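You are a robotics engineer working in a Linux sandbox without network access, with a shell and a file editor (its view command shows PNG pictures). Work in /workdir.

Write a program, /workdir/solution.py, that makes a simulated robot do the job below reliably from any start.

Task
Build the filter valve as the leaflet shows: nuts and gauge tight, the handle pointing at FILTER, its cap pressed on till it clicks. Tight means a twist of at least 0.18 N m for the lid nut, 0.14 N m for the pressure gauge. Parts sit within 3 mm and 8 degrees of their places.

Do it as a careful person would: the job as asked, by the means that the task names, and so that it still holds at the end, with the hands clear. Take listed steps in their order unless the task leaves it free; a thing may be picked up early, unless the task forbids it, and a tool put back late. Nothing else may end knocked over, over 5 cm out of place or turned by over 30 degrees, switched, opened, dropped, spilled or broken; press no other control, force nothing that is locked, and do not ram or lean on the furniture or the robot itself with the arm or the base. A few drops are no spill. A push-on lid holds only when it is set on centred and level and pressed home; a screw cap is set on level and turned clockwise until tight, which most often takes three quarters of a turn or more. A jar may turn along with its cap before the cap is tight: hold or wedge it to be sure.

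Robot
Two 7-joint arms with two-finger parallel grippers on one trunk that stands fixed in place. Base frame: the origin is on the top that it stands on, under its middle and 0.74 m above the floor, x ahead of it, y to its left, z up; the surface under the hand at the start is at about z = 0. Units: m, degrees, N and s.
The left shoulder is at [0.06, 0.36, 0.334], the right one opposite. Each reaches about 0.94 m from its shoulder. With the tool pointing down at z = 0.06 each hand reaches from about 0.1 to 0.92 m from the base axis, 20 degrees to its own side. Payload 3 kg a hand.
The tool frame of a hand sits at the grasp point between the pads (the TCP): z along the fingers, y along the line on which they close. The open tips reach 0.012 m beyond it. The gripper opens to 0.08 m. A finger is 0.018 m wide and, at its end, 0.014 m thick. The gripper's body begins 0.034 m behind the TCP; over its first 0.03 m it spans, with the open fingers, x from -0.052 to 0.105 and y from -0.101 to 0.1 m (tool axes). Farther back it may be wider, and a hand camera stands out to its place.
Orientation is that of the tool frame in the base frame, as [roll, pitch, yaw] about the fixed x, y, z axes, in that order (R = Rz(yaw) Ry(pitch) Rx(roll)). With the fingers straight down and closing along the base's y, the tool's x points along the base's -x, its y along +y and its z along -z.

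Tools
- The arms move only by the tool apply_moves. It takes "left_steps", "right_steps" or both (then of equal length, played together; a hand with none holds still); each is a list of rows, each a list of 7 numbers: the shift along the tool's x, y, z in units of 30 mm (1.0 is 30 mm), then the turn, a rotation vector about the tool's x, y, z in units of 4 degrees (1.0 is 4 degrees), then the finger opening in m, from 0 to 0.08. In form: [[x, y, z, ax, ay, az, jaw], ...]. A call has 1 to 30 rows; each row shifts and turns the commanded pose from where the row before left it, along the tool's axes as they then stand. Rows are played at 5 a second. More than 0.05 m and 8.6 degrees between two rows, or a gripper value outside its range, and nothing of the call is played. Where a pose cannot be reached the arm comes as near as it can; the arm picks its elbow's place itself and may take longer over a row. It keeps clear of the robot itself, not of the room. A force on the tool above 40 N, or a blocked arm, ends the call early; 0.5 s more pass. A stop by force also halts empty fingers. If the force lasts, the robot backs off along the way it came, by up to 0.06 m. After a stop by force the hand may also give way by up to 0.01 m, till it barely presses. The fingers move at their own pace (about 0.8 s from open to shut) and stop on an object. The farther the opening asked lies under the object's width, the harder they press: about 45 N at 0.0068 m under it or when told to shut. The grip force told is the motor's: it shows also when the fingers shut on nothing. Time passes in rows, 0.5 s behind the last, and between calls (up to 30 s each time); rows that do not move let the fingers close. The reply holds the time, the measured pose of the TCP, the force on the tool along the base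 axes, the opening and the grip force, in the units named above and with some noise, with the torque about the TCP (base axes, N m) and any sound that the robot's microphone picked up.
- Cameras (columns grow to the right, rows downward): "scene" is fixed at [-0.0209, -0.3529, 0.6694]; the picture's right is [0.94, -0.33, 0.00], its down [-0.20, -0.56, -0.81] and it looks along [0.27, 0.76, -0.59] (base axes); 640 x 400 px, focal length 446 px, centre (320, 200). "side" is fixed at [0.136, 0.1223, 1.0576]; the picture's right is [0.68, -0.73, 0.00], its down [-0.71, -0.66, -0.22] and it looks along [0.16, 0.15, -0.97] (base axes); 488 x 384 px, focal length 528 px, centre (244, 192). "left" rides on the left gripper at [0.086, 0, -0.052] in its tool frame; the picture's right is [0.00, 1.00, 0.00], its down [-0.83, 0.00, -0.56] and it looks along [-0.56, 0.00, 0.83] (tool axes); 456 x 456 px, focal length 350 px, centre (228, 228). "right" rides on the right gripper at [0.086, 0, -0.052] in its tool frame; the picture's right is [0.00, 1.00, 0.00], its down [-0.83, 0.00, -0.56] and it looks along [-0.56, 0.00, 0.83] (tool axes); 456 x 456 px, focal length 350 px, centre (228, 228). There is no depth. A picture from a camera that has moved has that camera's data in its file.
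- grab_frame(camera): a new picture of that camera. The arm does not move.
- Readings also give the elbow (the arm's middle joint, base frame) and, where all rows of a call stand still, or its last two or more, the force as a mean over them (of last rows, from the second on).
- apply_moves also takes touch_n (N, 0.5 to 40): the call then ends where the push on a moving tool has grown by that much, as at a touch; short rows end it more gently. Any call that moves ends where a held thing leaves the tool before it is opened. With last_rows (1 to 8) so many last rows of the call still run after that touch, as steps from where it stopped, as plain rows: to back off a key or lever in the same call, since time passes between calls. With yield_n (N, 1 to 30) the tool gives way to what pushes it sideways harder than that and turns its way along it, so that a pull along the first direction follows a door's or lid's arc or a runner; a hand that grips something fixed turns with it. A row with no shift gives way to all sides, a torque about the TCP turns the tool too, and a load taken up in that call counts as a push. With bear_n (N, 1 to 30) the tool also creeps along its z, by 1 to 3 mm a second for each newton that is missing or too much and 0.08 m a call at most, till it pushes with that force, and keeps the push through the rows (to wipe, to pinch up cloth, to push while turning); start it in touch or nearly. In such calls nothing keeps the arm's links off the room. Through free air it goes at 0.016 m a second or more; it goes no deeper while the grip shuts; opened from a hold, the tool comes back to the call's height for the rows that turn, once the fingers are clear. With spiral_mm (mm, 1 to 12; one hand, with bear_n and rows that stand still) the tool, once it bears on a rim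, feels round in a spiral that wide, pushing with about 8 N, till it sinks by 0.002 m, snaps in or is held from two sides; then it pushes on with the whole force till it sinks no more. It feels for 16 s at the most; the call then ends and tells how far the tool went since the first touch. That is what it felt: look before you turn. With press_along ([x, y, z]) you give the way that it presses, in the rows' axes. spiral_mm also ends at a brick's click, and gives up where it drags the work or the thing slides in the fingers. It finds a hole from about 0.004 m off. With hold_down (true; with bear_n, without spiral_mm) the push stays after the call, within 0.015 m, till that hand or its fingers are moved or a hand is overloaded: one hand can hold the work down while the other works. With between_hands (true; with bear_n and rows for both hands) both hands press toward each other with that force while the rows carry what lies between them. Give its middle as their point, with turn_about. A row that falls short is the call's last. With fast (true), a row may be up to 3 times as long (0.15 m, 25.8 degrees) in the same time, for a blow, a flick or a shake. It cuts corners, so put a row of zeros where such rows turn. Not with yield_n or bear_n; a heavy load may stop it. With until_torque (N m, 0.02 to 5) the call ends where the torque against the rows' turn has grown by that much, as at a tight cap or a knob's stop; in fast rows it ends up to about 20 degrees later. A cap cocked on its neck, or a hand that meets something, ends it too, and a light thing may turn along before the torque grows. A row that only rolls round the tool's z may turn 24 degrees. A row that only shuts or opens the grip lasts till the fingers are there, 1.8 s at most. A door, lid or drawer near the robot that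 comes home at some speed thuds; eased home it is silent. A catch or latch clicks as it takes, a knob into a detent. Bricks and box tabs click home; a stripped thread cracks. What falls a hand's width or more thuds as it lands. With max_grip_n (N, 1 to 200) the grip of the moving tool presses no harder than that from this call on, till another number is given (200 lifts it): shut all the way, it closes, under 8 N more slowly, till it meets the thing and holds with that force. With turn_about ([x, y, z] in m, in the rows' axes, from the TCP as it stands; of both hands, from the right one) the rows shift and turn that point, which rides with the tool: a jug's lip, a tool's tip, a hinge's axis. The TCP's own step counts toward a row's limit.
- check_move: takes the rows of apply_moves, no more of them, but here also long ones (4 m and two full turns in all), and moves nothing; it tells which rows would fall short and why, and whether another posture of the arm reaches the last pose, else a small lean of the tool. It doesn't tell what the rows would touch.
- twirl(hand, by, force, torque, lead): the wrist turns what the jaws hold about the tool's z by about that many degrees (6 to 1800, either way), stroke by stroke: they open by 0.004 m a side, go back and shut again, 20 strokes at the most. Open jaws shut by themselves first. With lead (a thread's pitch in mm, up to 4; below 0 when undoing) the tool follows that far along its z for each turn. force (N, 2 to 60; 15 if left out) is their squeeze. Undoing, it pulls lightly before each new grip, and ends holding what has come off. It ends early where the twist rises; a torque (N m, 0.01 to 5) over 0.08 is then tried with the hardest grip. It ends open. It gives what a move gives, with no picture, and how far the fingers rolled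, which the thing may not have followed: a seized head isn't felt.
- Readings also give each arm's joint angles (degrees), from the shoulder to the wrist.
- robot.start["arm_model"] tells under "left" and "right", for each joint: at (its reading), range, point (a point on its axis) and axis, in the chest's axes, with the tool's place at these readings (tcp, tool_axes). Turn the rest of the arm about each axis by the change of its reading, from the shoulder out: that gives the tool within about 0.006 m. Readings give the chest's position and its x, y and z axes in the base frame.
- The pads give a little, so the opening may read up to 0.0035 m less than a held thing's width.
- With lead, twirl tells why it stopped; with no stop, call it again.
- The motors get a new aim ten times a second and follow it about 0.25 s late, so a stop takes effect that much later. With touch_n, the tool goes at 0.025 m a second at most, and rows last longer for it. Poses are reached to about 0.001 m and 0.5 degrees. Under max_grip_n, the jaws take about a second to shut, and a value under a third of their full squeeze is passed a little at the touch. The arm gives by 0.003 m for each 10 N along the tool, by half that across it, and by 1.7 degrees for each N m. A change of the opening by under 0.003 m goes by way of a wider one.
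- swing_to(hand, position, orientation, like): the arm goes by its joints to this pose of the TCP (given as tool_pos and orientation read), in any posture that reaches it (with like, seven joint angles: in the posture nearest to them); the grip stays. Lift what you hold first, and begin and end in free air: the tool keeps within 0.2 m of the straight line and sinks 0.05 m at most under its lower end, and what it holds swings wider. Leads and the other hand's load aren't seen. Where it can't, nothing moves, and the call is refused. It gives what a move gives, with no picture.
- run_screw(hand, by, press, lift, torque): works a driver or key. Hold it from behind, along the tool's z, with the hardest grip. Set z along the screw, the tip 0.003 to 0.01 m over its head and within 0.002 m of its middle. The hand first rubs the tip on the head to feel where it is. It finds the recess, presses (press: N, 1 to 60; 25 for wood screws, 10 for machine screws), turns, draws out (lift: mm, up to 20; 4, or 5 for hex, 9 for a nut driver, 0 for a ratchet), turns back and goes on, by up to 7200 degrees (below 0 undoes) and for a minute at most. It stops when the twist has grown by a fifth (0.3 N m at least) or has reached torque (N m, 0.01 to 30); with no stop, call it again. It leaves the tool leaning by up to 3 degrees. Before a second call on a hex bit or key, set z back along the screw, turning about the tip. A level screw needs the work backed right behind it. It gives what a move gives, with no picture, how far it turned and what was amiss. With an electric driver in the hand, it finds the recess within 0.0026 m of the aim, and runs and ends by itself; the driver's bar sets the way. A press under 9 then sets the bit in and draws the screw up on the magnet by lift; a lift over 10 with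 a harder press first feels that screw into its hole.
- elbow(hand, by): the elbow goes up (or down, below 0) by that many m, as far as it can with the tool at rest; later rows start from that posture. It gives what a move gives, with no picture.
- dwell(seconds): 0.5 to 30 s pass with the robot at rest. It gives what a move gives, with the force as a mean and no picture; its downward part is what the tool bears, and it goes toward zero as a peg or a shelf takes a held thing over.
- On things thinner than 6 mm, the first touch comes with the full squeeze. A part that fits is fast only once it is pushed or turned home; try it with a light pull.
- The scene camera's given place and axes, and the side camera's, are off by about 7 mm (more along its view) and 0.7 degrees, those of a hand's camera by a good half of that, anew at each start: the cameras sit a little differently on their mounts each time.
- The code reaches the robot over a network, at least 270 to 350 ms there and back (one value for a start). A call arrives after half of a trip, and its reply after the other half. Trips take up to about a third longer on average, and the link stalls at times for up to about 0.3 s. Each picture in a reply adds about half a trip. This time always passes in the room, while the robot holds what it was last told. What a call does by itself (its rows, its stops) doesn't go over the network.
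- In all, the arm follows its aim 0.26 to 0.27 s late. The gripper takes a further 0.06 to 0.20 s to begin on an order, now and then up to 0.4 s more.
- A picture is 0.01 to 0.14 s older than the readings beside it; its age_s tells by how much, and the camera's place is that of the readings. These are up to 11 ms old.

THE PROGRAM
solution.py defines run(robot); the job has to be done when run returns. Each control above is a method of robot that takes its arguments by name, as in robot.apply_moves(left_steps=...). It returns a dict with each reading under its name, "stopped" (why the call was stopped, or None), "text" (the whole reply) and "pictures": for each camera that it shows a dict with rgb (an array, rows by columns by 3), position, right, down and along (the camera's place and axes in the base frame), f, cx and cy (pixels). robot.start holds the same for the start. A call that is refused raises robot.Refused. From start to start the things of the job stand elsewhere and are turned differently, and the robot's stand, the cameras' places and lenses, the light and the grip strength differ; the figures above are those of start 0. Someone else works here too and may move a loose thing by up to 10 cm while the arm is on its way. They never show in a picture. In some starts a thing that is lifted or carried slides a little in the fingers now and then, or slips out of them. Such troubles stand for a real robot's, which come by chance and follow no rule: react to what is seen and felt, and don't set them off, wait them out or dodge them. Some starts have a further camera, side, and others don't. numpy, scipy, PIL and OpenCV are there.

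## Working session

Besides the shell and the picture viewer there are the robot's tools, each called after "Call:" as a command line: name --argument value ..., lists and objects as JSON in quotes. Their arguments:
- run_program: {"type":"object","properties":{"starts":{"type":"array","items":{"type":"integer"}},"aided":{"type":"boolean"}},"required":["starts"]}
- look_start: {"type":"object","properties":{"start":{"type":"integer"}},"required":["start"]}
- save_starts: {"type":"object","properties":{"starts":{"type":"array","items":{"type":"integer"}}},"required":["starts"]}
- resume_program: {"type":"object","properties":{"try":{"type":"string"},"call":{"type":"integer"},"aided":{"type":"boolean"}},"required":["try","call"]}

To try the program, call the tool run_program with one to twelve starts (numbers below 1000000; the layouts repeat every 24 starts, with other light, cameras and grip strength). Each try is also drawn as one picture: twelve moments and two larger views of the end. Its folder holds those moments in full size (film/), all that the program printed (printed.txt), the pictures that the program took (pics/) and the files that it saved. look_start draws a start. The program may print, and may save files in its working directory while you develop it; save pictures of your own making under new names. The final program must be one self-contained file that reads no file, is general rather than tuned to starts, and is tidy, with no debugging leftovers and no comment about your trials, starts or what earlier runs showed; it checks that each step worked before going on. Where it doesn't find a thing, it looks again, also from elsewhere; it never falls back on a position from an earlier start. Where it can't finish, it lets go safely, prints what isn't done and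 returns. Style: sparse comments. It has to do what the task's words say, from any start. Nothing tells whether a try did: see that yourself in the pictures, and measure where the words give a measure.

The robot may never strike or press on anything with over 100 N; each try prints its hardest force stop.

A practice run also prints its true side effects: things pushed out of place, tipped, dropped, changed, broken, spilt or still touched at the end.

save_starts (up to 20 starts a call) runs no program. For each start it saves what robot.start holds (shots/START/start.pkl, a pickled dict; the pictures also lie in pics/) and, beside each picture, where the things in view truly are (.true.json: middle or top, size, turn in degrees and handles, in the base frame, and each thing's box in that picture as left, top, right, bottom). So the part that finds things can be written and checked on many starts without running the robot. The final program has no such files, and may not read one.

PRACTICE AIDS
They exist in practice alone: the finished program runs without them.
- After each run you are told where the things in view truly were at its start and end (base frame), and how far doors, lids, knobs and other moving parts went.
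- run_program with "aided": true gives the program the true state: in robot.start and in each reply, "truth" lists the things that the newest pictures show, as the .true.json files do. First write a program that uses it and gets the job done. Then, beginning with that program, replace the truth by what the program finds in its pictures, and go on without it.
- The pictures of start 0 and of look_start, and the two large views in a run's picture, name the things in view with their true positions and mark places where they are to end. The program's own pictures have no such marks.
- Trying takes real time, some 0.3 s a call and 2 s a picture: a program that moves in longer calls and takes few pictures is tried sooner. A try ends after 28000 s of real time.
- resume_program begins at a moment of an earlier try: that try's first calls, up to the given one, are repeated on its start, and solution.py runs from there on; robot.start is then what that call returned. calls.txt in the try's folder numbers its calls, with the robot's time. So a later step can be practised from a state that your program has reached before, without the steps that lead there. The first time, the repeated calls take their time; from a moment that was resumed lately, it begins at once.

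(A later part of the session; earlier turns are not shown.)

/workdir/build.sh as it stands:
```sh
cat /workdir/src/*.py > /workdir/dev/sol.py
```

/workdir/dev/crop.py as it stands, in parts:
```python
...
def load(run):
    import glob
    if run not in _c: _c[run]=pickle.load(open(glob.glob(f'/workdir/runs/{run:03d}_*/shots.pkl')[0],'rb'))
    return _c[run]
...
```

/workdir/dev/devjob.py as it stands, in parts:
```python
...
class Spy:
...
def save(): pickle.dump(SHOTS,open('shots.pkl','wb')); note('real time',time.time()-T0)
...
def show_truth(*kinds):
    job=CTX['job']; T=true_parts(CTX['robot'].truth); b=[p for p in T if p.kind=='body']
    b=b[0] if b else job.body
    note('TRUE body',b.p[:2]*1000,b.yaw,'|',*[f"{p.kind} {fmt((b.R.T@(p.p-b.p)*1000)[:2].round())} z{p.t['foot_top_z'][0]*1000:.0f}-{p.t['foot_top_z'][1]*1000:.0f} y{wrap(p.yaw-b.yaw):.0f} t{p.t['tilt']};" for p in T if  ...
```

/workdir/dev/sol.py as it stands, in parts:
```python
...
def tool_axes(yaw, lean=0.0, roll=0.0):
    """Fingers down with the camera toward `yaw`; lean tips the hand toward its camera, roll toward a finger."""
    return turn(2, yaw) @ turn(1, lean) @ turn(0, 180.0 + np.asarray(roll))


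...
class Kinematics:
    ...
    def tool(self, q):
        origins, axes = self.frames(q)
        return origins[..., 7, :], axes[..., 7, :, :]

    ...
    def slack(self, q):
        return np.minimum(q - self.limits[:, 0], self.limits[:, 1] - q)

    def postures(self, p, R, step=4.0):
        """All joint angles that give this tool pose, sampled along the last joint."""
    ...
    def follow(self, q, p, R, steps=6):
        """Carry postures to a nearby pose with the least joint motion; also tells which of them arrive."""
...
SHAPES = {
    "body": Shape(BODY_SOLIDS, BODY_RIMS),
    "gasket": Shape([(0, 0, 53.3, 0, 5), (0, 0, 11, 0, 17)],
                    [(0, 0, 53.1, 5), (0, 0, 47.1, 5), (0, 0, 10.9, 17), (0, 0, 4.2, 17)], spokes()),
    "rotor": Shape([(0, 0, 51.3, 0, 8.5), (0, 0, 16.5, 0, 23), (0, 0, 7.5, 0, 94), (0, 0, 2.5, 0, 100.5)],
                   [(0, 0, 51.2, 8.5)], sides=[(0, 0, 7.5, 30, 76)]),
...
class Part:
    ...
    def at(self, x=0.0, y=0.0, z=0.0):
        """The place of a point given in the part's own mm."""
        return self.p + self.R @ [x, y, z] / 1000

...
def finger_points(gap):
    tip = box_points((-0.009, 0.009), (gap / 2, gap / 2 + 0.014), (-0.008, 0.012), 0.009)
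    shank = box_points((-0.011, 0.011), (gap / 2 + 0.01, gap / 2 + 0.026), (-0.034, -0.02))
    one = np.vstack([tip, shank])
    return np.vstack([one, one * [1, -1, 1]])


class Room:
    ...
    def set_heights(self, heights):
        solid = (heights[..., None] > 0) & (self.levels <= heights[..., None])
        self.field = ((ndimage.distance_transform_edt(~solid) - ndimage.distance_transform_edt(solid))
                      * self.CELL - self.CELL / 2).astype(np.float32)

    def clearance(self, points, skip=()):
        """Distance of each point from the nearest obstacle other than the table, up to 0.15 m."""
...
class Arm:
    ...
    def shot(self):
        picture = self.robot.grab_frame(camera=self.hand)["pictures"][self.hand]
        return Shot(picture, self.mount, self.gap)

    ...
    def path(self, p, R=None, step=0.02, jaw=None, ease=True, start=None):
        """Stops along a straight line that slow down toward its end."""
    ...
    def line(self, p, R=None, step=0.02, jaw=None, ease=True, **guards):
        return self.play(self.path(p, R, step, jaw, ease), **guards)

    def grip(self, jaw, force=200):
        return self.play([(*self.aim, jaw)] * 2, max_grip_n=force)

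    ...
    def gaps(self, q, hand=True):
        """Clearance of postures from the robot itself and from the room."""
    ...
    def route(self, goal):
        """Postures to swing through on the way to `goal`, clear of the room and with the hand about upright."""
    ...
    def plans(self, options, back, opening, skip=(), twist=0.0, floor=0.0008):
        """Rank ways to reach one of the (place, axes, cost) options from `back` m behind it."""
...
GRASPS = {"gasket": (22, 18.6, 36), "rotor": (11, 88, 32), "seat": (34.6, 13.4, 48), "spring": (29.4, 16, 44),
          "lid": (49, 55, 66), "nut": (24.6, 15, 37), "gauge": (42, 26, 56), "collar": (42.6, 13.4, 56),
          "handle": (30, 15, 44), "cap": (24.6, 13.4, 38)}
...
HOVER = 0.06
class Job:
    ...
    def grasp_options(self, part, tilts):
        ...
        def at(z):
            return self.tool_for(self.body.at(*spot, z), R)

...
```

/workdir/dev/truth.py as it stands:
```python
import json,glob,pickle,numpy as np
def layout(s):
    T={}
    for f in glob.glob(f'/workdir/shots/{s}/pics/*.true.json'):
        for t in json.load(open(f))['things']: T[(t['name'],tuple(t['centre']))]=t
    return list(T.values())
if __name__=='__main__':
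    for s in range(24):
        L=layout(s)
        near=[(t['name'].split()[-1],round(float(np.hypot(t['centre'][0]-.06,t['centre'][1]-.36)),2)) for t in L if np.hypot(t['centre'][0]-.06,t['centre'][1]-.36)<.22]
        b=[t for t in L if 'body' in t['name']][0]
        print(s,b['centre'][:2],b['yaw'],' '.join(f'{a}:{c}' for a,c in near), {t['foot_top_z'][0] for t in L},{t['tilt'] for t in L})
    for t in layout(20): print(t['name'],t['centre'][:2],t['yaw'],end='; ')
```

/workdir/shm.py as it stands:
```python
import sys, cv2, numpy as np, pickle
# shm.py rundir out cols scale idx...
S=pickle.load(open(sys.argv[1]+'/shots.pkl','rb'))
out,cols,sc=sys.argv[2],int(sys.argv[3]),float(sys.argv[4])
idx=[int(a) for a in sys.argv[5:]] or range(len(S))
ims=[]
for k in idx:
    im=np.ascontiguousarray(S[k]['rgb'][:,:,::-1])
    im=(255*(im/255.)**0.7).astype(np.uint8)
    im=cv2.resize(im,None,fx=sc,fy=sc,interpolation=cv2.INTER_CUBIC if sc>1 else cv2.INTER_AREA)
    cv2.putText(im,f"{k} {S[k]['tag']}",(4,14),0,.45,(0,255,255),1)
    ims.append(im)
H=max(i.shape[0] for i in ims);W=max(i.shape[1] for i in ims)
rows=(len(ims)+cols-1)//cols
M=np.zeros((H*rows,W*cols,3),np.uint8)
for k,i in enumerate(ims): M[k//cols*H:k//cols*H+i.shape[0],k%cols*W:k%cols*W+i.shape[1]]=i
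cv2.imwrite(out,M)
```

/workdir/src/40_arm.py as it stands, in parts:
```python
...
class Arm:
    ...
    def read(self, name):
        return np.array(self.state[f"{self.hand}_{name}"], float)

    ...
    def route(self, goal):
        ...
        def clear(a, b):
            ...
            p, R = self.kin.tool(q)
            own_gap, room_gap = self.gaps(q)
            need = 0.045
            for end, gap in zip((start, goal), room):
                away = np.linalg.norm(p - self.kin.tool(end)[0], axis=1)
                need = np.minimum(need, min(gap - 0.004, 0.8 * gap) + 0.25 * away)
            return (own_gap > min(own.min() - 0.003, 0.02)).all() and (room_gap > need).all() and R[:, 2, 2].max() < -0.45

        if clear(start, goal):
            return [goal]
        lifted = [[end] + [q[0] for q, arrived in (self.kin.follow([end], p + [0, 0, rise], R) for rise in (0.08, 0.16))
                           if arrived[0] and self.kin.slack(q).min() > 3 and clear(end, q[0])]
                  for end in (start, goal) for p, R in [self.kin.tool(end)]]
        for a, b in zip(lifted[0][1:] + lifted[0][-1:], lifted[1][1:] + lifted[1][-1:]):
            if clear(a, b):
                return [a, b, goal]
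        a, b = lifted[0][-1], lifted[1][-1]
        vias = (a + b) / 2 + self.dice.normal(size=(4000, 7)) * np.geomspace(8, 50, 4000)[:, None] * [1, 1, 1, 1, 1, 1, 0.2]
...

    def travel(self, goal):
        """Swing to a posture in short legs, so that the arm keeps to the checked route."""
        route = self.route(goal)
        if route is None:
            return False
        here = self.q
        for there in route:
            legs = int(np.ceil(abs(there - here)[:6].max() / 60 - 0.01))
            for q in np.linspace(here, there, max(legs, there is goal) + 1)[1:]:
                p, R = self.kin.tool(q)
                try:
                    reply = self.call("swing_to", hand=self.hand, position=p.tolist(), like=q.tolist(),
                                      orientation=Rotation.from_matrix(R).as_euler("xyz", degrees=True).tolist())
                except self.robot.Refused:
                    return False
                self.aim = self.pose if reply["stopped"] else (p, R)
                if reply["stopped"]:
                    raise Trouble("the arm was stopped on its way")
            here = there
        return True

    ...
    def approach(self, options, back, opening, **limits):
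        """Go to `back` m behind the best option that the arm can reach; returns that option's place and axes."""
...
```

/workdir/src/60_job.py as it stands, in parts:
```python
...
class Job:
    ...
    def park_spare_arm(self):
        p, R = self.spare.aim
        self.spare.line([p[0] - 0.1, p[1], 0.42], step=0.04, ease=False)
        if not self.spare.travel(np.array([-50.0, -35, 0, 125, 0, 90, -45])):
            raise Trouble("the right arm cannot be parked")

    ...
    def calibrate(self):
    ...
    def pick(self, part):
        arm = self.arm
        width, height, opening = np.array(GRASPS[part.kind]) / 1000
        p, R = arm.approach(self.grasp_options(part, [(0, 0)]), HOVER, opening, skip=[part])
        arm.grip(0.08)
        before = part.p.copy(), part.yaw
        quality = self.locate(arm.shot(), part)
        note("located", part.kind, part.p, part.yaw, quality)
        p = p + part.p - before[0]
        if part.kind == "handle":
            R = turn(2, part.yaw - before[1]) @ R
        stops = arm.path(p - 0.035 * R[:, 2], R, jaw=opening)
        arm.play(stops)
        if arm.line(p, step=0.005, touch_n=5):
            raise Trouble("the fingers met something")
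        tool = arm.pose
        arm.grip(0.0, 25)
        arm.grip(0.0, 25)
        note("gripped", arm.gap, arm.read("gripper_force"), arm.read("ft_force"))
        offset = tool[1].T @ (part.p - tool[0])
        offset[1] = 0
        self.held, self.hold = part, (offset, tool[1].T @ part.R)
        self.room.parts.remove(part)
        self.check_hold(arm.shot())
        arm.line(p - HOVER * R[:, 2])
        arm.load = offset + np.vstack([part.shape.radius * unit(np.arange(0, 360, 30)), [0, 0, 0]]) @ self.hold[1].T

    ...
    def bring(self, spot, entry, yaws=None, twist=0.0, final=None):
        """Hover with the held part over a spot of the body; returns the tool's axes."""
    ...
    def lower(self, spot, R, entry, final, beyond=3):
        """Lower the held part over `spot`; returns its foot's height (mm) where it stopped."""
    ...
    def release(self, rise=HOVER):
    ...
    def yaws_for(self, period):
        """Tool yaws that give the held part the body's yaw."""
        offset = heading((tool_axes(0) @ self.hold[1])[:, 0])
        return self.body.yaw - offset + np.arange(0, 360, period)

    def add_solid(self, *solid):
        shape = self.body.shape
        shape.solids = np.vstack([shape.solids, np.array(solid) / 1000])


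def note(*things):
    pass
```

View /workdir/start0/pics/000_scene.png

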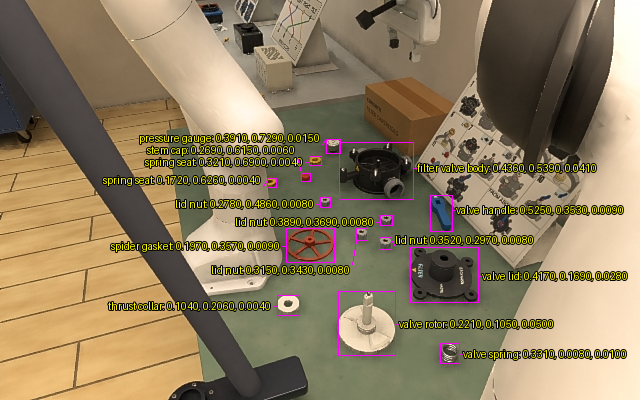

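```bash
cd /workdir && sh build.sh && cat > dev/fake.py <<'E'
import pickle, numpy as np, time
from sol import *
import sol
from truth import layout
KIND={'filter valve body':'body','spider gasket':'gasket','valve rotor':'rotor','spring seat':'seat','valve spring':'spring','valve lid':'lid','thrust collar':'collar','valve handle':'handle','lid nut':'nut','stem cap':'cap','pressure gauge':'gauge'}
OFF={'body':9.5,'lid':-3.5,'handle':-27.75}
def true_parts(truth):
    out=[]
    for t in truth:
        if t['name'] in KIND:
            k=KIND[t['name']]; p=Part(k,t['centre'],t['yaw']); p.p=p.at(0,OFF.get(k,0)); p.t=t; out.append(p)
    return out
class Fake:
    class Refused(Exception): pass
    def __init__(s,n):
        s.start=pickle.load(open(f'/workdir/shots/{n}/start.pkl','rb')); s.kin={h:Kinematics(s.start,h) for h in('left','right')}; s.swings=0
    def st(s,hand,q):
        p,R=s.kin[hand].tool(q)
        return {'stopped':None,f'{hand}_joint angles':list(q),f'{hand}_tool_pos':p,f'{hand}_orientation':Rotation.from_matrix(R).as_euler('xyz',degrees=True)}
    def swing_to(s,hand,position,orientation,like): s.swings+=1; return s.st(hand,np.array(like))
    def check_move(s,**k): return {'text':'ok'}
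E
cat > dev/t6.py <<'E'
from fake import *
r=Fake(14); J=Job(r); A=J.arm
J.room.parts=true_parts(layout(14)); X=J.room.grid[...,0]; J.room.set_heights(np.clip((X-.568)*1.38,0,.27))
A.state.update(r.st('right',np.array([-50.0, -35, 0, 125, 0, 90, -45]))); A.state.update(r.st('left',np.array([-94.5, -9.5, 53.7, 152.5, 13.9, 33.8, -112.6])))
g=[p for p in J.room.parts if p.kind=='gasket'][0]
op=J.grasp_options(g,[(0,0)]); print(op[0])
t=time.time(); pl=A.plans(op,HOVER,.036,skip=[g]); print(time.time()-t,len(pl))
for c,k,q in pl[:5]: print(c,k,q.round(),A.route(q))
E
cd dev && python t6.py
```

```text
(array([0.282 , 0.43  , 0.0186]), array([[ 1.0000000e+00,  0.0000000e+00,  0.0000000e+00],
       [ 0.0000000e+00, -1.0000000e+00, -1.2246468e-16],
       [ 0.0000000e+00,  1.2246468e-16, -1.0000000e+00]]), np.float64(0.0))
0.26723814010620117 70
1.167668887277236 23 [ -55.   12.   47.  157.  149.  -17. -109.] [array([ -87.53936699,  -30.51261964,   40.98696201,  141.45403882,
         21.79422456,   64.09709272, -120.4037096 ]), array([ -62.45309032,  -10.05235854,   57.47864384,  150.87119466,
         96.32689978,   18.73095519, -115.04988309]), array([ -54.69147277,   12.10085005,   46.77257458,  156.66989105,
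        149.11667393,  -17.31253481, -108.83558217]), array([ -54.69147277,   12.10085005,   46.77257458,  156.66989105,
        149.11667393,  -17.31253481, -108.83558217])]
1.1679318313257985 21 [ -55.   12.   47.  157.  149.  -17. -129.] None
1.1690356567628928 19 [ -55.   12.   47.  157.  149.  -17. -149.] None
1.1709712851094352 17 [ -55.   12.   47.  157.  149.  -17. -169.] None
1.1718562060062125 22 [ -56.   12.   49.  157.  148.  -17. -117.] None
```

```bash
cd /workdir/dev && cat > t7.py <<'E'
from fake import *; from crop import load
S=load(9); print([(t['name'],t['centre']) for t in S[5]['truth']])
r=Fake(14); J=Job(r); A=J.arm; print(A.kin.limits)
J.room.parts=true_parts(layout(14)); X=J.room.grid[...,0]; J.room.set_heights(np.clip((X-.568)*1.38,0,.27))
A.state.update(r.st('right',np.array([-50.0, -35, 0, 125, 0, 90, -45]))); A.state.update(r.st('left',np.array([-94.5, -9.5, 53.7, 152.5, 13.9, 33.8, -112.6])))
for yaw in (0,90,180,270):
    q=A.kin.postures(np.array([.282,.43,.0186]),tool_axes(yaw)); own,room=A.gaps(q,hand=False)
    print(yaw,len(q))
    for i in np.argsort(abs(q[:,4]))[:3]: print('  ',q[i].round(),own[i].round(3),room[i].round(3))
E
python t7.py; cat /workdir/shots/14/pics/000_scene.true.json | head -c 900
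```

```text
[('filter valve body', [0.371, 0.62, 0.041]), ('spider gasket', [0.282, 0.43, 0.009]), ('valve rotor', [0.255, 0.183, 0.05]), ('spring seat', [0.522, 0.638, 0.004]), ('spring seat', [0.26, 0.785, 0.004]), ('valve spring', [0.335, 0.288, 0.01]), ('valve lid', [0.459, 0.255, 0.028]), ('thrust collar', [0.21, 0.532, 0.004]), ('valve handle', [0.519, 0.475, 0.009]), ('lid nut', [0.372, 0.44, 0.008]), ('lid nut', [0.498, 0.367, 0.008]), ('lid nut', [0.373, 0.491, 0.008]), ('lid nut', [0.423, 0.435, 0.008]), ('stem cap', [0.172, 0.708, 0.006]), ('pressure gauge', [0.382, 0.821, 0.015]), ('filter valve leaflet', [0.664, 0.45, 0.133])]
[[-164.  164.]
 [ -99.   99.]
 [-164.  164.]
 [   6.  174.]
 [-164.  164.]
 [ -33.  179.]
 [-209.  119.]]
0 98
   [  16.   23.  -46.  174.  -58.  -19. -151.] 0.061 0.08
   [ 128.  -24. -132.  173.   61.  -20.  113.] 0.018 0.08
   [-52.  24.  48. 173.  61. -20. 113.] -0.012 0.08
90 88
   [ 129.  -23. -134.  174.   59.  -19. -155.] 0.017 0.08
   [ -51.   23.   46.  174.   59.  -19. -155.] -0.011 0.08
   [ 17.  24. -47. 173. -60. -20. -59.] 0.061 0.08
180 92
   [ 16.  23. -46. 174. -58. -19.  29.] 0.061 0.08
   [ 128.  -24. -132.  173.   61.  -20.  -67.] 0.018 0.08
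   [-52.  24.  48. 173.  61. -20. -67.] -0.012 0.08
270 70
   [ 129.  -23. -134.  174.   59.  -19.   25.] 0.017 0.08
   [-51.  23.  46. 174.  59. -19.  25.] -0.011 0.08
   [-54.  25.  49. 173.  63. -21.  21.] -0.012 0.08
{"time_s": 0.0, "things": [{"name": "filter valve body", "centre": [0.371, 0.62, 0.041], "size": [0.188, 0.207, 0.082], "yaw": -90.0, "tilt": 0, "foot_top_z": [0.0, 0.082], "box": [243, 213, 339, 301]}, {"name": "spider gasket", "centre": [0.282, 0.43, 0.009], "size": [0.107, 0.107, 0.017], "yaw": -174.0, "tilt": 0, "foot_top_z": [0.0, 0.017], "box": [280, 160, 324, 198]}, {"name": "valve rotor", "centre": [0.255, 0.183, 0.05], "size": [0.103, 0.101, 0.101], "yaw": 174.0, "tilt": 0, "foot_top_z": [0.0, 0.101], "box": [260, 76, 298, 119]}, {"name": "spring seat", "centre": [0.522, 0.638, 0.004], "size": [0.035, 0.033, 0.008], "yaw": 91.0, "tilt": 0, "foot_top_z": [0.0, 0.008], "box": [220, 282, 237, 299]}, {"name": "spring seat", "centre": [0.26, 0.785, 0.004], "size": [0.035, 0.033, 0.008], "yaw": 72.0, "tilt": 0, "foot_top_z": [0.0, 0.008], "box": [364, 301, 381, 319]}, {"name": "valve 
```

```bash
cd /workdir/dev && cat > t7.py <<'E'
from fake import *; from crop import load
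r=Fake(14); J=Job(r); A=J.arm
J.room.parts=true_parts(layout(14)); X=J.room.grid[...,0]; J.room.set_heights(np.clip((X-.568)*1.38,0,.27))
A.state.update(r.st('right',np.array([-50.0, -35, 0, 125, 0, 90, -45]))); A.state.update(r.st('left',np.array([-94.5, -9.5, 53.7, 152.5, 13.9, 33.8, -112.6])))
goal=np.array([ -55.,12,47,157,149,-17,-149])
q=np.linspace(A.q,goal,20); own,room=A.gaps(q); p,R=A.kin.tool(q)
for i in range(20): print(q[i].round(),p[i].round(3),R[i,2,2].round(2),own[i].round(3),room[i].round(3))
E
python t7.py
```

```text
[ -94.  -10.   54.  152.   14.   34. -113.] [0.366 0.643 0.173] -1.0 0.119 0.083
[ -92.   -8.   53.  153.   21.   31. -115.] [0.382 0.634 0.171] -1.0 0.119 0.08
[ -90.   -7.   53.  153.   28.   28. -116.] [0.396 0.627 0.169] -0.99 0.118 0.077
[ -88.   -6.   53.  153.   35.   26. -118.] [0.408 0.62  0.168] -0.97 0.118 0.077
[ -86.   -5.   52.  153.   42.   23. -120.] [0.417 0.614 0.166] -0.96 0.117 0.076
[ -84.   -4.   52.  154.   49.   20. -122.] [0.423 0.609 0.163] -0.94 0.115 0.069
[ -82.   -3.   52.  154.   57.   18. -124.] [0.427 0.603 0.159] -0.93 0.106 0.063
[ -80.   -2.   51.  154.   64.   15. -126.] [0.428 0.598 0.154] -0.92 0.097 0.059
[ -78.   -0.   51.  154.   71.   12. -128.] [0.426 0.592 0.148] -0.91 0.089 0.055
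[ -76.    1.   51.  155.   78.   10. -130.] [0.422 0.585 0.142] -0.91 0.083 0.053
[ -74.    2.   50.  155.   85.    7. -132.] [0.416 0.577 0.134] -0.91 0.077 0.053
[ -72.    3.   50.  155.   92.    4. -134.] [0.407 0.568 0.126] -0.91 0.073 0.052
[ -70.    4.   49.  155.   99.    2. -136.] [0.396 0.557 0.117] -0.92 0.071 0.044
[ -67.    5.   49.  156.  106.   -1. -138.] [0.384 0.545 0.109] -0.93 0.071 0.034
[ -65.    6.   49.  156.  113.   -4. -139.] [0.369 0.53  0.101] -0.95 0.072 0.025
[ -63.    7.   48.  156.  121.   -6. -141.] [0.353 0.514 0.094] -0.96 0.075 0.008
[ -61.    9.   48.  156.  128.   -9. -143.] [0.336 0.496 0.087] -0.98 0.08 0.01
[ -59.   10.   48.  157.  135.  -12. -145.] [0.318 0.475 0.082] -0.99 0.086 0.032
[ -57.   11.   47.  157.  142.  -14. -147.] [0.299 0.453 0.079] -1.0 0.085 0.042
[ -55.   12.   47.  157.  149.  -17. -149.] [0.28  0.43  0.078] -1.0 0.062 0.057
```

```bash
cd /workdir && python - <<'E'
s=open('src/40_arm.py').read()
a=s.index('        if clear(start, goal):\n            return [goal]')
b=s.index('    def travel(self, goal):')
new='''        def branch(tree, count):
            """A new leaf: straight above the root at first, later in a random direction that tends upward."""
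            if count < 3:
                p, R = self.kin.tool(tree[0][0])
                return tree[0] + [self.kin.follow(tree[0], p + [0, 0, 0.06 * (count + 1)], R)[0][0]]
            stem = tree[self.dice.integers(len(tree))]
            leaves = stem[-1] + self.dice.normal(size=(6, 7)) * self.dice.uniform(8, 40)
            p, R = self.kin.tool(leaves)
            return stem + [leaves[np.argmax(np.minimum(p[:, 2], 0.3) - 0.3 * R[:, 2, 2] - (self.kin.slack(leaves).min(1) < 4))]]

        if clear(start, goal):
            return [goal]
        trees = [[start]], [[goal]]
        for count in range(500):
            side = count % 2
            new = branch(trees[side], count // 2)
            if self.kin.slack(new[-1]).min() < 3 or not clear(*new[-2:]):
                continue
            trees[side].append(new)
            for near in sorted(trees[1 - side], key=lambda way: np.linalg.norm(way[-1] - new[-1]))[:3]:
                if clear(new[-1], near[-1]):
                    way, short = (near + new[::-1] if side else new + near[::-1]), []
                    while len(way) > 1:
                        way = way[next(k for k in range(len(way) - 1, 0, -1) if k == 1 or clear(way[0], way[k])):]
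                        short.append(way[0])
                    return short
        return None

'''
open('src/40_arm.py','w').write(s[:a]+new+s[b:])
E
sh build.sh; cd dev; cat > t6.py <<'E'
from fake import *
import sys
for n in map(int,sys.argv[1:]):
    r=Fake(n); J=Job(r); A=J.arm
    J.room.parts=true_parts(layout(n)); X=J.room.grid[...,0]; J.room.set_heights(np.clip((X-.568)*1.38,0,.27))
    A.state.update(r.st('right',np.array([-50.0, -35, 0, 125, 0, 90, -45])))
    out=[]
    for g in J.room.parts:
        if g.kind=='body': continue
        t=time.time(); r.swings=0
        try:
            p,R=A.approach(J.grasp_options(g,[(0,0)]),HOVER,GRASPS[g.kind][2]/1000,skip=[g]); res=f'{r.swings}'
        except Trouble: res='X'
        out.append(f'{g.kind}:{res}({time.time()-t:.1f})')
    print(n,*out)
E
python t6.py 14 0 1 2 3
```

```text
14 gasket:4(0.4) rotor:X(0.0) seat:X(0.0) seat:5(0.4) spring:4(0.4) lid:4(0.4) collar:4(0.6) handle:X(0.0) nut:3(0.4) nut:4(0.1) nut:6(0.5) nut:1(0.2) cap:4(0.4) gauge:2(0.2)
0 gasket:X(0.2) rotor:5(0.2) seat:5(0.6) seat:3(0.3) spring:4(0.3) lid:2(0.2) collar:4(0.7) handle:X(0.0) nut:4(0.3) nut:2(0.3) nut:1(0.4) nut:1(0.4) cap:3(0.5) gauge:4(0.3)
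1 gasket:X(0.2) rotor:X(0.0) seat:1(0.1) seat:X(0.0) spring:4(0.3) lid:2(0.3) collar:3(0.4) handle:4(0.1) nut:2(0.2) nut:4(0.3) nut:1(0.3) nut:4(0.2) cap:2(0.3) gauge:2(0.2)
2 gasket:2(0.3) rotor:2(0.0) seat:X(0.0) seat:4(0.2) spring:4(0.3) lid:4(0.3) collar:5(0.4) handle:X(0.0) nut:4(0.1) nut:1(0.2) nut:1(0.2) nut:1(0.2) cap:X(0.1) gauge:4(0.3)
3 gasket:X(0.2) rotor:4(0.1) seat:5(0.2) seat:1(0.1) spring:3(0.1) lid:5(0.5) collar:X(0.1) handle:2(0.1) nut:5(0.3) nut:1(0.4) nut:2(0.1) nut:2(0.3) cap:2(0.3) gauge:4(0.2)
```

```bash
cd /workdir/dev && cat > t7.py <<'E'
from fake import *
r=Fake(14); J=Job(r); A=J.arm
J.room.parts=true_parts(layout(14)); X=J.room.grid[...,0]; J.room.set_heights(np.clip((X-.568)*1.38,0,.27))
A.state.update(r.st('right',np.array([-50.0, -35, 0, 125, 0, 90, -45])))
g=[p for p in J.room.parts if p.kind=='rotor'][0]
for p,R,c in J.grasp_options(g,[(0,0)]):
    q=A.kin.postures(p,R); print(p,len(q)); own,room=A.gaps(q,hand=False)
    hand = np.vstack([PALM, finger_points(.032)]); print(J.room.clearance(p+hand@R.T,[g]).min())
    high, arrived = A.kin.follow(q, p - .06 * R[:, 2], R)
    for i in range(0,len(q),6): print('  ',q[i].round(),high[i].round(),arrived[i],own[i].round(3),room[i].round(3))
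E
python t7.py
```

```text
[0.255 0.183 0.088] 54
0.10782479494810104
   [ 103.  -28.  -84.  173.  -72.   30. -187.] [  86.  -47.  -64.  176.  -61.   49. -195.] True 0.039 0.065
   [161.  35. -93. 173.  77.  36.  77.] [ 176.   50. -113.  175.   64.   52.   86.] True -0.032 0.065
   [ -83.  -21.  113.  155. -131.  -25. -111.] [ -55.  -19.   86.  152. -145.  -34.  -95.] True 0.102 0.065
   [-101.  -14.  136.  151. -152.  -21.  -87.] [ -81.   -2.  122.  149. -176.  -30.  -59.] True 0.115 0.065
   [ 161.  -25. -106.  156.  122.  -29.   13.] [140. -28. -84. 154. 133. -39.   1.] True 0.061 0.065
   [ 100.   22.  -70.  155. -127.  -27. -115.] [ 125.   22.  -95.  153. -140.  -36. -101.] True 0.1 0.065
   [  82.   15.  -49.  151. -149.  -22.  -91.] [ 107.    3.  -67.  149. -174.  -30.  -61.] True 0.117 0.065
   [ 12.  13.  37. 150. 158. -21. -27.] [ -3.   2.  46. 149. 177. -30. -50.] True 0.107 0.065
   [ -8.  18.  62. 153. 137. -24.  -3.] [-40.  13.  90. 151. 155. -32. -24.] True 0.096 0.065
[0.255 0.183 0.088] 52
0.10782479494810104
   [ -19.  -35.   87.  173.   77.   36. -103.] [ -4. -50.  67. 175.  64.  52. -94.] True -0.032 0.065
   [-77.  28.  96. 173. -72.  30.  -7.] [-94.  47. 116. 176. -61.  49. -15.] True 0.039 0.065
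   [101. -86. -99. 172. -99.  85.  -3.] [100. -90. -84. 173. -84.  90.  -4.] True 0.044 0.065
   [ -88.  -18.  119.  153. -138.  -24.   77.] [ -57.  -11.   91.  150. -158.  -31.  100.] True 0.107 0.065
   [-109.  -13.  145.  150. -159.  -21.  101.] [ -95.   -2.  137.  149. -177.  -30.  123.] True 0.119 0.065
   [  -2.   16.   55.  152.  144.  -22. -191.] [ -33.    6.   79.  149.  169.  -30. -220.] True 0.102 0.065
   [ -19.   25.   74.  156.  122.  -29. -167.] [ -40.   28.   96.  154.  133.  -39. -179.] True 0.061 0.065
   [  97.   21.  -67.  155. -131.  -25.   69.] [ 125.   19.  -94.  152. -145.  -34.   85.] True 0.102 0.065
   [  79.   14.  -44.  151. -152.  -21.   93.] [  99.    2.  -58.  149. -176.  -30.  121.] True 0.119 0.065
```

```bash
cd /workdir/dev && cat > t7.py <<'E'
from fake import *
r=Fake(14); J=Job(r); A=J.arm
A.state.update(r.st('right',np.array([-50.0, -35, 0, 125, 0, 90, -45])))
print('best slack of joints 1-6 for vertical tool');print('z\\r ',*['%4d'%x for x in range(160,400,10)])
for z in range(260,0,-20):
    row=[]
    for rr in range(160,400,10):
        q=A.kin.postures(np.array([.06+rr/1e3*.8,.36+rr/1e3*.6,z/1e3]),tool_axes(37),step=2)
        if len(q):
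            own,room=A.gaps(q,hand=False); q=q[(own>.004)&(room>.01)]
        row.append('%4.0f'%A.kin.slack(q)[:,:6].min(1).max() if len(q) else '   .')
    print('%3d '%z,*row)
for n in range(24):
    P=true_parts(layout(n)); b=[p for p in P if p.kind=='body'][0]; st=pickle.load(open(f'/workdir/shots/{n}/start.pkl','rb')); k=Kinematics(st,'left'); kr=Kinematics(st,'right')
    f=lambda p,k=k:'%.0f'%(1e3*np.linalg.norm((p-k.shoulder)[:2]))
    print(n,b.p[:2].round(3),round(b.yaw),'axis',f(b.p),'studs',*[f(b.at(*s)) for s in STUDS],'post',f(b.at(*POST)),'| right',f(b.p,kr),k.shoulder.round(3))
E
python t7.py
```

```text
best slack of joints 1-6 for vertical tool
z\r   160  170  180  190  200  210  220  230  240  250  260  270  280  290  300  310  320  330  340  350  360  370  380  390
260     .    .    .    .    .    .    1    3    4    6    7    8   10   11   13   14   16   18   19   20   22   24   25   27
240     .    .    .    .    .    .    .    1    2    4    5    7    8   10   11   13   14   16   18   19   21   22   24   26
220     .    .    .    .    .    .    .    .    1    2    4    5    7    9   10   12   13   15   16   18   20   22   23   25
200     .    .    .    .    .    .    .    .    .    1    2    4    6    8    9   11   13   14   16   17   19   21   22   24
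180     .    .    .    .    .    .    .    .    .    .    1    3    5    7    8   10   12   14   15   17   18   20   22   24
160     2    2    2    2    2    2    2    1    1    1    1    2    4    6    8   10   11   13   15   16   18   19   21   23
140     5    6    6    6    6    6    5    5    4    4    4    3    4    6    8    9   11   13   14   16   18   20   21   23
120     5    6    8   10   10    9    9    8    8    7    7    6    6    5    8    9   11   13   14   16   18   20   21   23
100     .    .    .   10   11   13   12   12   11   10   10    9    9    8    8    9   11   13   15   16   18   20   22   23
 80     .    7    9   10   12   13   15   16   15   14   13   12   12   11   10   10   12   14   16   17   19   20   22   24
 60     6    8    9   11   12   14   15   17   18   17   16   16   15   14   13   12   13   15   16   18   20   21   23   25
 40     7    8   10   11   13   15   16   18   19   21   20   19   18   17   15   14   15   16   18   19   21   23   24   26
 20     8   10   11   12   14   15   17   18   20   22   23   22   21   20   18   17   16   18   20   21   23   24   26   27
0 [0.445 0.54 ] -86 axis 425 studs 368 414 494 465 post 332 | right 979 [0.06  0.36  0.334]
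1 [0.317 0.571] -89 axis 333 studs 265 345 405 355 post 261 | right 966 [0.06  0.36  0.334]
2 [0.365 0.275] -87 axis 317 studs 304 262 360 385 post 222 | right 705 [0.06  0.36  0.334]
3 [0.33 0.62] -90 axis 375 studs 305 393 447 390 post 310 | right 1017 [0.06  0.36  0.334]
4 [0.33 0.62] -90 axis 375 studs 304 393 447 389 post 309 | right 1016 [0.06  0.36  0.334]
5 [0.376 0.596] -89 axis 395 studs 328 402 467 419 post 317 | right 1007 [0.06  0.36  0.334]
6 [0.436 0.3  ] -90 axis 381 studs 356 335 432 445 post 281 | right 760 [0.06  0.36  0.334]
7 [0.354 0.602] -74 axis 381 studs 321 373 451 418 post 290 | right 1006 [0.06  0.36  0.334]
8 [0.375 0.585] -88 axis 387 studs 321 392 459 414 post 307 | right 996 [0.06  0.36  0.334]
9 [0.38 0.27] -90 axis 333 studs 317 281 379 400 post 236 | right 707 [0.06  0.36  0.334]
10 [0.38 0.57] -90 axis 383 studs 317 388 455 410 post 303 | right 984 [0.06  0.36  0.334]
11 [0.38 0.27] -90 axis 333 studs 316 281 378 400 post 236 | right 707 [0.06  0.36  0.334]
12 [0.33 0.22] -90 axis 305 studs 304 243 339 375 post 219 | right 640 [0.06  0.36  0.334]
13 [0.38 0.57] -90 axis 383 studs 317 388 455 410 post 303 | right 984 [0.06  0.36  0.334]
14 [0.38 0.62] -90 axis 413 studs 344 424 485 432 post 339 | right 1031 [0.06  0.36  0.334]
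15 [0.291 0.623] -91 axis 350 studs 278 375 422 358 post 295 | right 1010 [0.06  0.36  0.334]
16 [0.346 0.279] -92 axis 298 studs 280 248 345 364 post 200 | right 700 [0.06  0.36  0.334]
17 [0.371 0.591] -94 axis 388 studs 319 402 460 406 post 317 | right 1001 [0.06  0.36  0.334]
18 [0.38 0.57] -90 axis 383 studs 317 388 455 410 post 303 | right 984 [0.06  0.36  0.334]
19 [0.33 0.52] -90 axis 314 studs 250 317 386 345 post 232 | right 921 [0.06  0.36  0.334]
20 [0.359 0.286] -7 axis 308 studs 374 259 260 353 post 336 | right 712 [0.06  0.36  0.334]
21 [0.357 0.678] -89 axis 436 studs 364 455 508 447 post 372 | right 1080 [0.06  0.36  0.334]
22 [0.319 0.636] -86 axis 379 studs 308 395 451 394 post 311 | right 1029 [0.06  0.36  0.334]
23 [0.234 0.161] 170 axis 265 studs 193 293 336 273 post 216 | right 549 [0.06  0.36  0.334]
```

```bash
cd /workdir && python - <<'E'
s=open('src/60_job.py').read()
s=s.replace('''        p, R = arm.approach(self.grasp_options(part, [(0, 0)]), HOVER, opening, skip=[part])
''','''        back = 0.035 if part.kind == "rotor" else HOVER
        p, R = arm.approach(self.grasp_options(part, [(0, 0)]), back, opening, skip=[part])
''').replace("arm.line(p - HOVER * R[:, 2])\n        arm.load","arm.line(p - back * R[:, 2])\n        arm.load").replace("p - 0.035 * R[:, 2], R, jaw=opening","p - 0.03 * R[:, 2], R, jaw=opening")
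open('src/60_job.py','w').write(s)
E
sh build.sh
cat >> dev/devjob.py <<'E'
import os,glob
def checkpoint(name,J):
    r=CTX['robot']; J.arm.robot=J.spare.robot=None
    pickle.dump((J,r.n,r.truth,{k:v.solids for k,v in SHAPES.items()}),open(f'ck_{name}.pkl','wb')); J.arm.robot=J.spare.robot=r; note('CHECKPOINT',name,r.n)
def restore(run,name,robot):
    J,n,truth,sol_=pickle.load(open(glob.glob(f'/workdir/runs/{run:03d}_*/ck_{name}.pkl')[0],'rb'))
    r=Spy(robot); r.n=n; r.truth=robot.start.get('truth') or truth; J.arm.robot=J.spare.robot=r; CTX['job']=J; return J,r
def take(J,kind):
    r=CTX['robot']; J.arm.shot()
    for p in J.room.parts:
        if p.kind==kind:
            t=min((t for t in true_parts(r.truth) if t.kind==kind and t.t['foot_top_z'][0]<.01),key=lambda t:np.linalg.norm(t.p-p.p),default=p)
            if np.linalg.norm(t.p-p.p)<.11: p.p,p.R=t.p,t.R
    return J.take(kind)
E
cat > solution.py <<'E'
import sys; sys.path.insert(0,'/workdir/dev')
from devjob import *
def run(robot):
    r=Spy(robot); J=Job(r); CTX['job']=J; A=J.arm
    try:
        J.room.parts=true_parts(r.truth); J.body=B=[p for p in J.room.parts if p.kind=='body'][0]
        note(str(len(J.room.parts)))
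        X=J.room.grid[...,0]; J.room.set_heights(np.clip((X-.568)*1.38,0,.27))
        J.park_spare_arm(); J.calibrate(); checkpoint('cal',J)
        take(J,'gasket'); R=J.bring((0,0),82,J.yaws_for(72),final=48); J.lower((0,0),R,66,38,6); J.release(); show_truth('gasket'); checkpoint('gasket',J)
        take(J,'rotor'); R=J.bring((0,0),82,J.yaws_for(180),final=43); J.lower((0,0),R,66,43,6); J.release(); show_truth('gasket','rotor'); checkpoint('rotor',J)
        J.add_solid(0,0,7.5,40,143)
        for i,k in enumerate(('seat','spring','seat')):
            take(J,k); R=J.bring((0,0),143,final=112); J.lower((0,0),R,140,102,0); J.release(); show_truth('rotor','seat','spring'); checkpoint(k+str(i),J)
        take(J,'lid'); R=J.bring((0,0),143,J.yaws_for(360),final=62); J.lower((0,0),R,110,62,4); J.release(); show_truth('rotor','seat','spring','lid'); checkpoint('lid',J)
    except Trouble as e: note('TROUBLE',str(e))
    finally: save()
E
```

```text
(no output)
```

Call:
run_program --starts '[14]' --aided true

```text
start 14: the program ran to its end; ended at 57 s after 32 calls; force stops 0; side effects: none; picture: runs/010_start14/film.png
truly, at the start (base frame, m): filter valve body middle [0.371, 0.62, 0.041], turned -90.0 degrees; spider gasket middle [0.282, 0.43, 0.009], turned -174.0 degrees; valve rotor middle [0.255, 0.183, 0.05], turned 174.0 degrees; spring seat middle [0.522, 0.638, 0.004], turned 91.0 degrees; spring seat middle [0.26, 0.785, 0.004], turned 72.0 degrees; valve spring middle [0.335, 0.288, 0.01], turned -97.0 degrees; valve lid middle [0.459, 0.255, 0.028], turned -90.0 degrees; thrust collar middle [0.21, 0.532, 0.004], turned 80.0 degrees; valve handle middle [0.519, 0.475, 0.009], turned 168.0 degrees; lid nut middle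 [0.372, 0.44, 0.008], turned -92.0 degrees; lid nut middle [0.498, 0.367, 0.008], turned -63.0 degrees; lid nut middle [0.373, 0.491, 0.008], turned -103.0 degrees; lid nut middle [0.423, 0.435, 0.008], turned -94.0 degrees; stem cap middle [0.172, 0.708, 0.006], turned -95.0 degrees; pressure gauge middle [0.382, 0.821, 0.015], turned 6.0 degrees; carton of backwash hose middle [0.655, 0.0, 0.04], turned -92.0 degrees
truly, at the end (base frame, m): filter valve body middle [0.371, 0.62, 0.041], turned -90.0 degrees; spider gasket middle [0.283, 0.429, 0.009], turned -165.0 degrees; valve rotor middle [0.255, 0.183, 0.05], turned 174.0 degrees; spring seat middle [0.522, 0.638, 0.004], turned 91.0 degrees; spring seat middle [0.26, 0.785, 0.004], turned 72.0 degrees; valve spring middle [0.335, 0.288, 0.01], turned -97.0 degrees; valve lid middle [0.459, 0.255, 0.028], turned -90.0 degrees; thrust collar middle [0.21, 0.532, 0.004], turned 80.0 degrees; valve handle middle [0.519, 0.475, 0.009], turned 168.0 degrees; lid nut middle [0.372, 0.44, 0.008], turned -92.0 degrees; lid nut middle [0.498, 0.367, 0.008], turned -63.0 degrees; lid nut middle [0.373, 0.491, 0.008], turned -103.0 degrees; lid nut middle [0.423, 0.435, 0.008], turned -94.0 degrees; stem cap middle [0.172, 0.708, 0.006], turned -95.0 degrees; pressure gauge middle [0.382, 0.821, 0.015], turned 6.0 degrees; filter valve leaflet middle [0.664, 0.45, 0.133], turned -90.0 degrees
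```

```bash
cd /workdir && cat runs/010*/log.txt && cut -c1-420 runs/010*/spy.txt | tail -10; python shm.py runs/010_start14 pics/a.png 3 1 5 6
```

```text
#0/-1 15
#1/-1    >> right joints allow a turn about the tool's z of [60.0, -300.0]
#18/4 calibrated [-0.533 1.9 2.5 0.194 0.315 -0.305] [0.38 0.62 0] -89.4 0.765
#18/4 CHECKPOINT cal 18
#26/6 located gasket [0.282 0.43 0] -173.3 0.865
#30/6 gripped 0.0218 [22.1] [-0.2 0.1 0.2]
#31/7 hold gasket [-0.062 0 19.1] moved [0.435 -0.248 -1.4] [4.71e-17 -0.188 0.127] 0.703
#32/7 TROUBLE no way for the arm to get there
#32/7 real time 63.1
23 swing_to 2.1s {'hand': 'left'} {'stopped': None, 'clock': 42.4, 'left_tool_pos': [0.2828, 0.4295, 0.0788], 'left_orientation': [180.0, 0.0, -130.2], 'left_ft_force': [0.7, 0.1, 1.1], 'left_moment': [0.02, 0.01, -0.03], 'left_finger_gap': 0.0798, 'left_gripper_force': 0.1, 'left_joint angles': [-56.1, 12.5, 48.7, 156.8, 147.6, -17.6, -107.0]}
24 check_move 0.3s {'left_steps': 1} {'stopped': None, 'every row is in reach': ''}
25 apply_moves 1.7s {'left_steps': 2, 'max_grip_n': 200} {'stopped': None, 'clock': 44.7, 'left_tool_pos': [0.282, 0.43, 0.0786], 'left_orientation': [180.0, 0.0, -130.2], 'left_ft_force': [-0.1, 0.2, -0.5], 'left_mean force': [0.07, -0.09, 0.0], 'left_moment': [-0.01, 0.01, -0.01], 'left_finger_gap': 0.0798, 'left_gripper_force': 0.1, 'left_joint angles': [-56.3, 12.3, 48.8, 156.9, 147.7, -17.5, -107.2]}
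26 grab_frame 1.6s {'camera': 'left'} {'stopped': None}
27 apply_moves 1.4s {'left_steps': 5} {'stopped': None, 'clock': 47.3, 'left_tool_pos': [0.2829, 0.429, 0.0486], 'left_orientation': [-179.9, -0.1, -130.1], 'left_ft_force': [0.4, 0.6, 0.2], 'left_moment': [-0.03, -0.02, 0.02], 'left_finger_gap': 0.0356, 'left_gripper_force': 0.0, 'left_joint angles': [-36.9, 15.7, 32.9, 158.3, 135.0, -11.9, -90.6]}
28 apply_moves 2.7s {'left_steps': 12, 'touch_n': 5} {'stopped': None, 'clock': 50.6, 'left_tool_pos': [0.2827, 0.4295, 0.0191], 'left_orientation': [-180.0, -0.1, -130.1], 'left_ft_force': [-0.9, -0.3, -0.4], 'left_moment': [0.03, 0.03, 0.01], 'left_finger_gap': 0.0356, 'left_gripper_force': 0.2, 'left_joint angles': [-12.3, 19.5, 10.3, 157.8, 131.4, -4.5, -84.3]}
29 apply_moves 2.9s {'left_steps': 2, 'max_grip_n': 25} {'stopped': None, 'clock': 52.4, 'left_tool_pos': [0.2827, 0.4297, 0.0184], 'left_orientation': [-180.0, -0.1, -130.1], 'left_ft_force': [-0.7, 0.6, -0.3], 'left_mean force': [-0.02, 0.04, 0.07], 'left_moment': [0.02, -0.03, 0.03], 'left_finger_gap': 0.0218, 'left_gripper_force': 23.4, 'left_joint angles': [-12.0, 19.7, 9.9, 157.8, 131.4, -4.3, -84.3]}
30 apply_moves 2.5s {'left_steps': 2, 'max_grip_n': 25} {'stopped': None, 'clock': 53.8, 'left_tool_pos': [0.2827, 0.4297, 0.0184], 'left_orientation': [-180.0, -0.1, -130.1], 'left_ft_force': [-0.2, 0.1, 0.2], 'left_mean force': [0.17, -0.14, -0.09], 'left_moment': [0.04, 0.04, -0.02], 'left_finger_gap': 0.0218, 'left_gripper_force': 22.1, 'left_joint angles': [-12.0, 19.7, 9.9, 157.8, 131.4, -4.3, -84.2]}
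31 grab_frame 1.4s {'camera': 'left'} {'stopped': None}
32 apply_moves 3.5s {'left_steps': 7} {'stopped': 'stopped in row 7 (left hand): the held thing left the tool; the commanded pose is now the measured one', 'clock': 56.8, 'left_tool_pos': [0.283, 0.4297, 0.0783], 'left_orientation': [179.7, 0.1, -130.0], 'left_ft_force': [0.2, 0.9, 0.1], 'left_moment': [-0.01, 0.01, 0.03], 'left_finger_gap': 0.0, 'left_gripper_force': 0.0, 'left_joint angles': [-58.7, 13.1, 52.7, 157
```

View /workdir/pics/a.png

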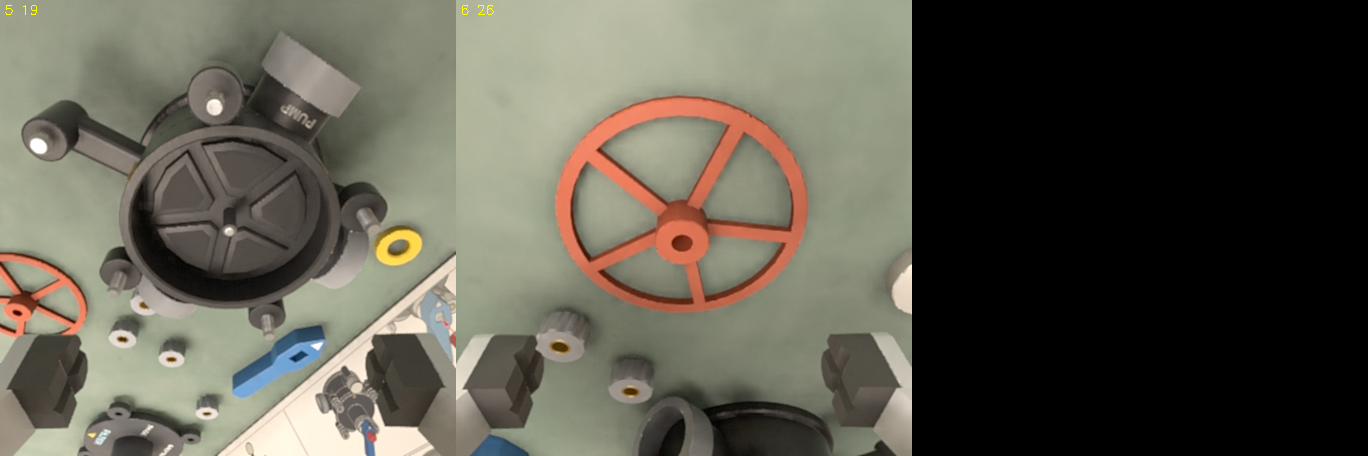

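```bash
cd /workdir && python - <<'E'
s=open('dev/devjob.py').read()
a=s.index('def take(J,kind):')
s=s[:a]+'''def take(J,kind):
    r=CTX['robot']
    for attempt in range(3):
        J.arm.shot()
        for p in J.room.parts:
            if p.kind==kind:
                t=min((t for t in true_parts(r.truth) if t.kind==kind and t.t['foot_top_z'][0]<.01),key=lambda t:np.linalg.norm(t.p-p.p),default=p)
                if np.linalg.norm(t.p-p.p)<.11: p.p,p.R=t.p,t.R
        part=J.take(kind)
        if J.arm.gap>.004: return part
        note('LOST',kind); J.room.parts.append(part); J.held=None; J.arm.load=np.zeros((0,3)); J.arm.grip(.08)
'''
open('dev/devjob.py','w').write(s)
s=open('solution.py').read()
a=s.index('    r=Spy'); b=s.index("        take(J,'gasket')")
s=s[:a]+"    J,r=restore(10,'cal',robot); A=J.arm\n    A.mount[:]=[0.3,1.85,2.6,.16,.09,.2]\n    try:\n"+s[b:]
open('solution.py','w').write(s)
E
```

```text
(no output)
```

Call:
resume_program --try "010_start14" --call 18 --aided true

```text
start 14: the program ran to its end; ended at 74 s after 26 calls; force stops 0; side effects: valve gasket is still touched; picture: runs/011_start14/film.png
truly, at the start (base frame, m): filter valve body middle [0.371, 0.62, 0.041], turned -90.0 degrees; spider gasket middle [0.282, 0.43, 0.009], turned -174.0 degrees; valve rotor middle [0.255, 0.183, 0.05], turned 174.0 degrees; spring seat middle [0.522, 0.638, 0.004], turned 91.0 degrees; spring seat middle [0.26, 0.785, 0.004], turned 72.0 degrees; valve spring middle [0.335, 0.288, 0.01], turned -97.0 degrees; valve lid middle [0.459, 0.255, 0.028], turned -90.0 degrees; thrust collar middle [0.21, 0.532, 0.004], turned 80.0 degrees; valve handle middle [0.519, 0.475, 0.009], turned 168.0 degrees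; lid nut middle [0.372, 0.44, 0.008], turned -92.0 degrees; lid nut middle [0.498, 0.367, 0.008], turned -63.0 degrees; lid nut middle [0.373, 0.491, 0.008], turned -103.0 degrees; lid nut middle [0.423, 0.435, 0.008], turned -94.0 degrees; stem cap middle [0.172, 0.708, 0.006], turned -95.0 degrees; pressure gauge middle [0.382, 0.821, 0.015], turned 6.0 degrees; carton of backwash hose middle [0.655, 0.0, 0.04], turned -92.0 degrees
truly, at the end (base frame, m): filter valve body middle [0.371, 0.62, 0.041], turned -90.0 degrees; spider gasket middle [0.28, 0.431, 0.069], turned -164.0 degrees; valve rotor middle [0.255, 0.183, 0.05], turned 174.0 degrees; spring seat middle [0.522, 0.638, 0.004], turned 91.0 degrees; spring seat middle [0.26, 0.785, 0.004], turned 72.0 degrees; valve spring middle [0.335, 0.288, 0.01], turned -97.0 degrees; valve lid middle [0.459, 0.255, 0.028], turned -90.0 degrees; thrust collar middle [0.21, 0.532, 0.004], turned 80.0 degrees; valve handle middle [0.519, 0.475, 0.009], turned 168.0 degrees; lid nut middle [0.372, 0.44, 0.008], turned -92.0 degrees; lid nut middle [0.498, 0.367, 0.008], turned -63.0 degrees; lid nut middle [0.373, 0.491, 0.008], turned -103.0 degrees; lid nut middle [0.423, 0.435, 0.008], turned -94.0 degrees; stem cap middle [0.172, 0.708, 0.006], turned -95.0 degrees; pressure gauge middle [0.382, 0.821, 0.015], turned 6.0 degrees; filter valve leaflet middle [0.664, 0.45, 0.133], turned -90.0 degrees
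```

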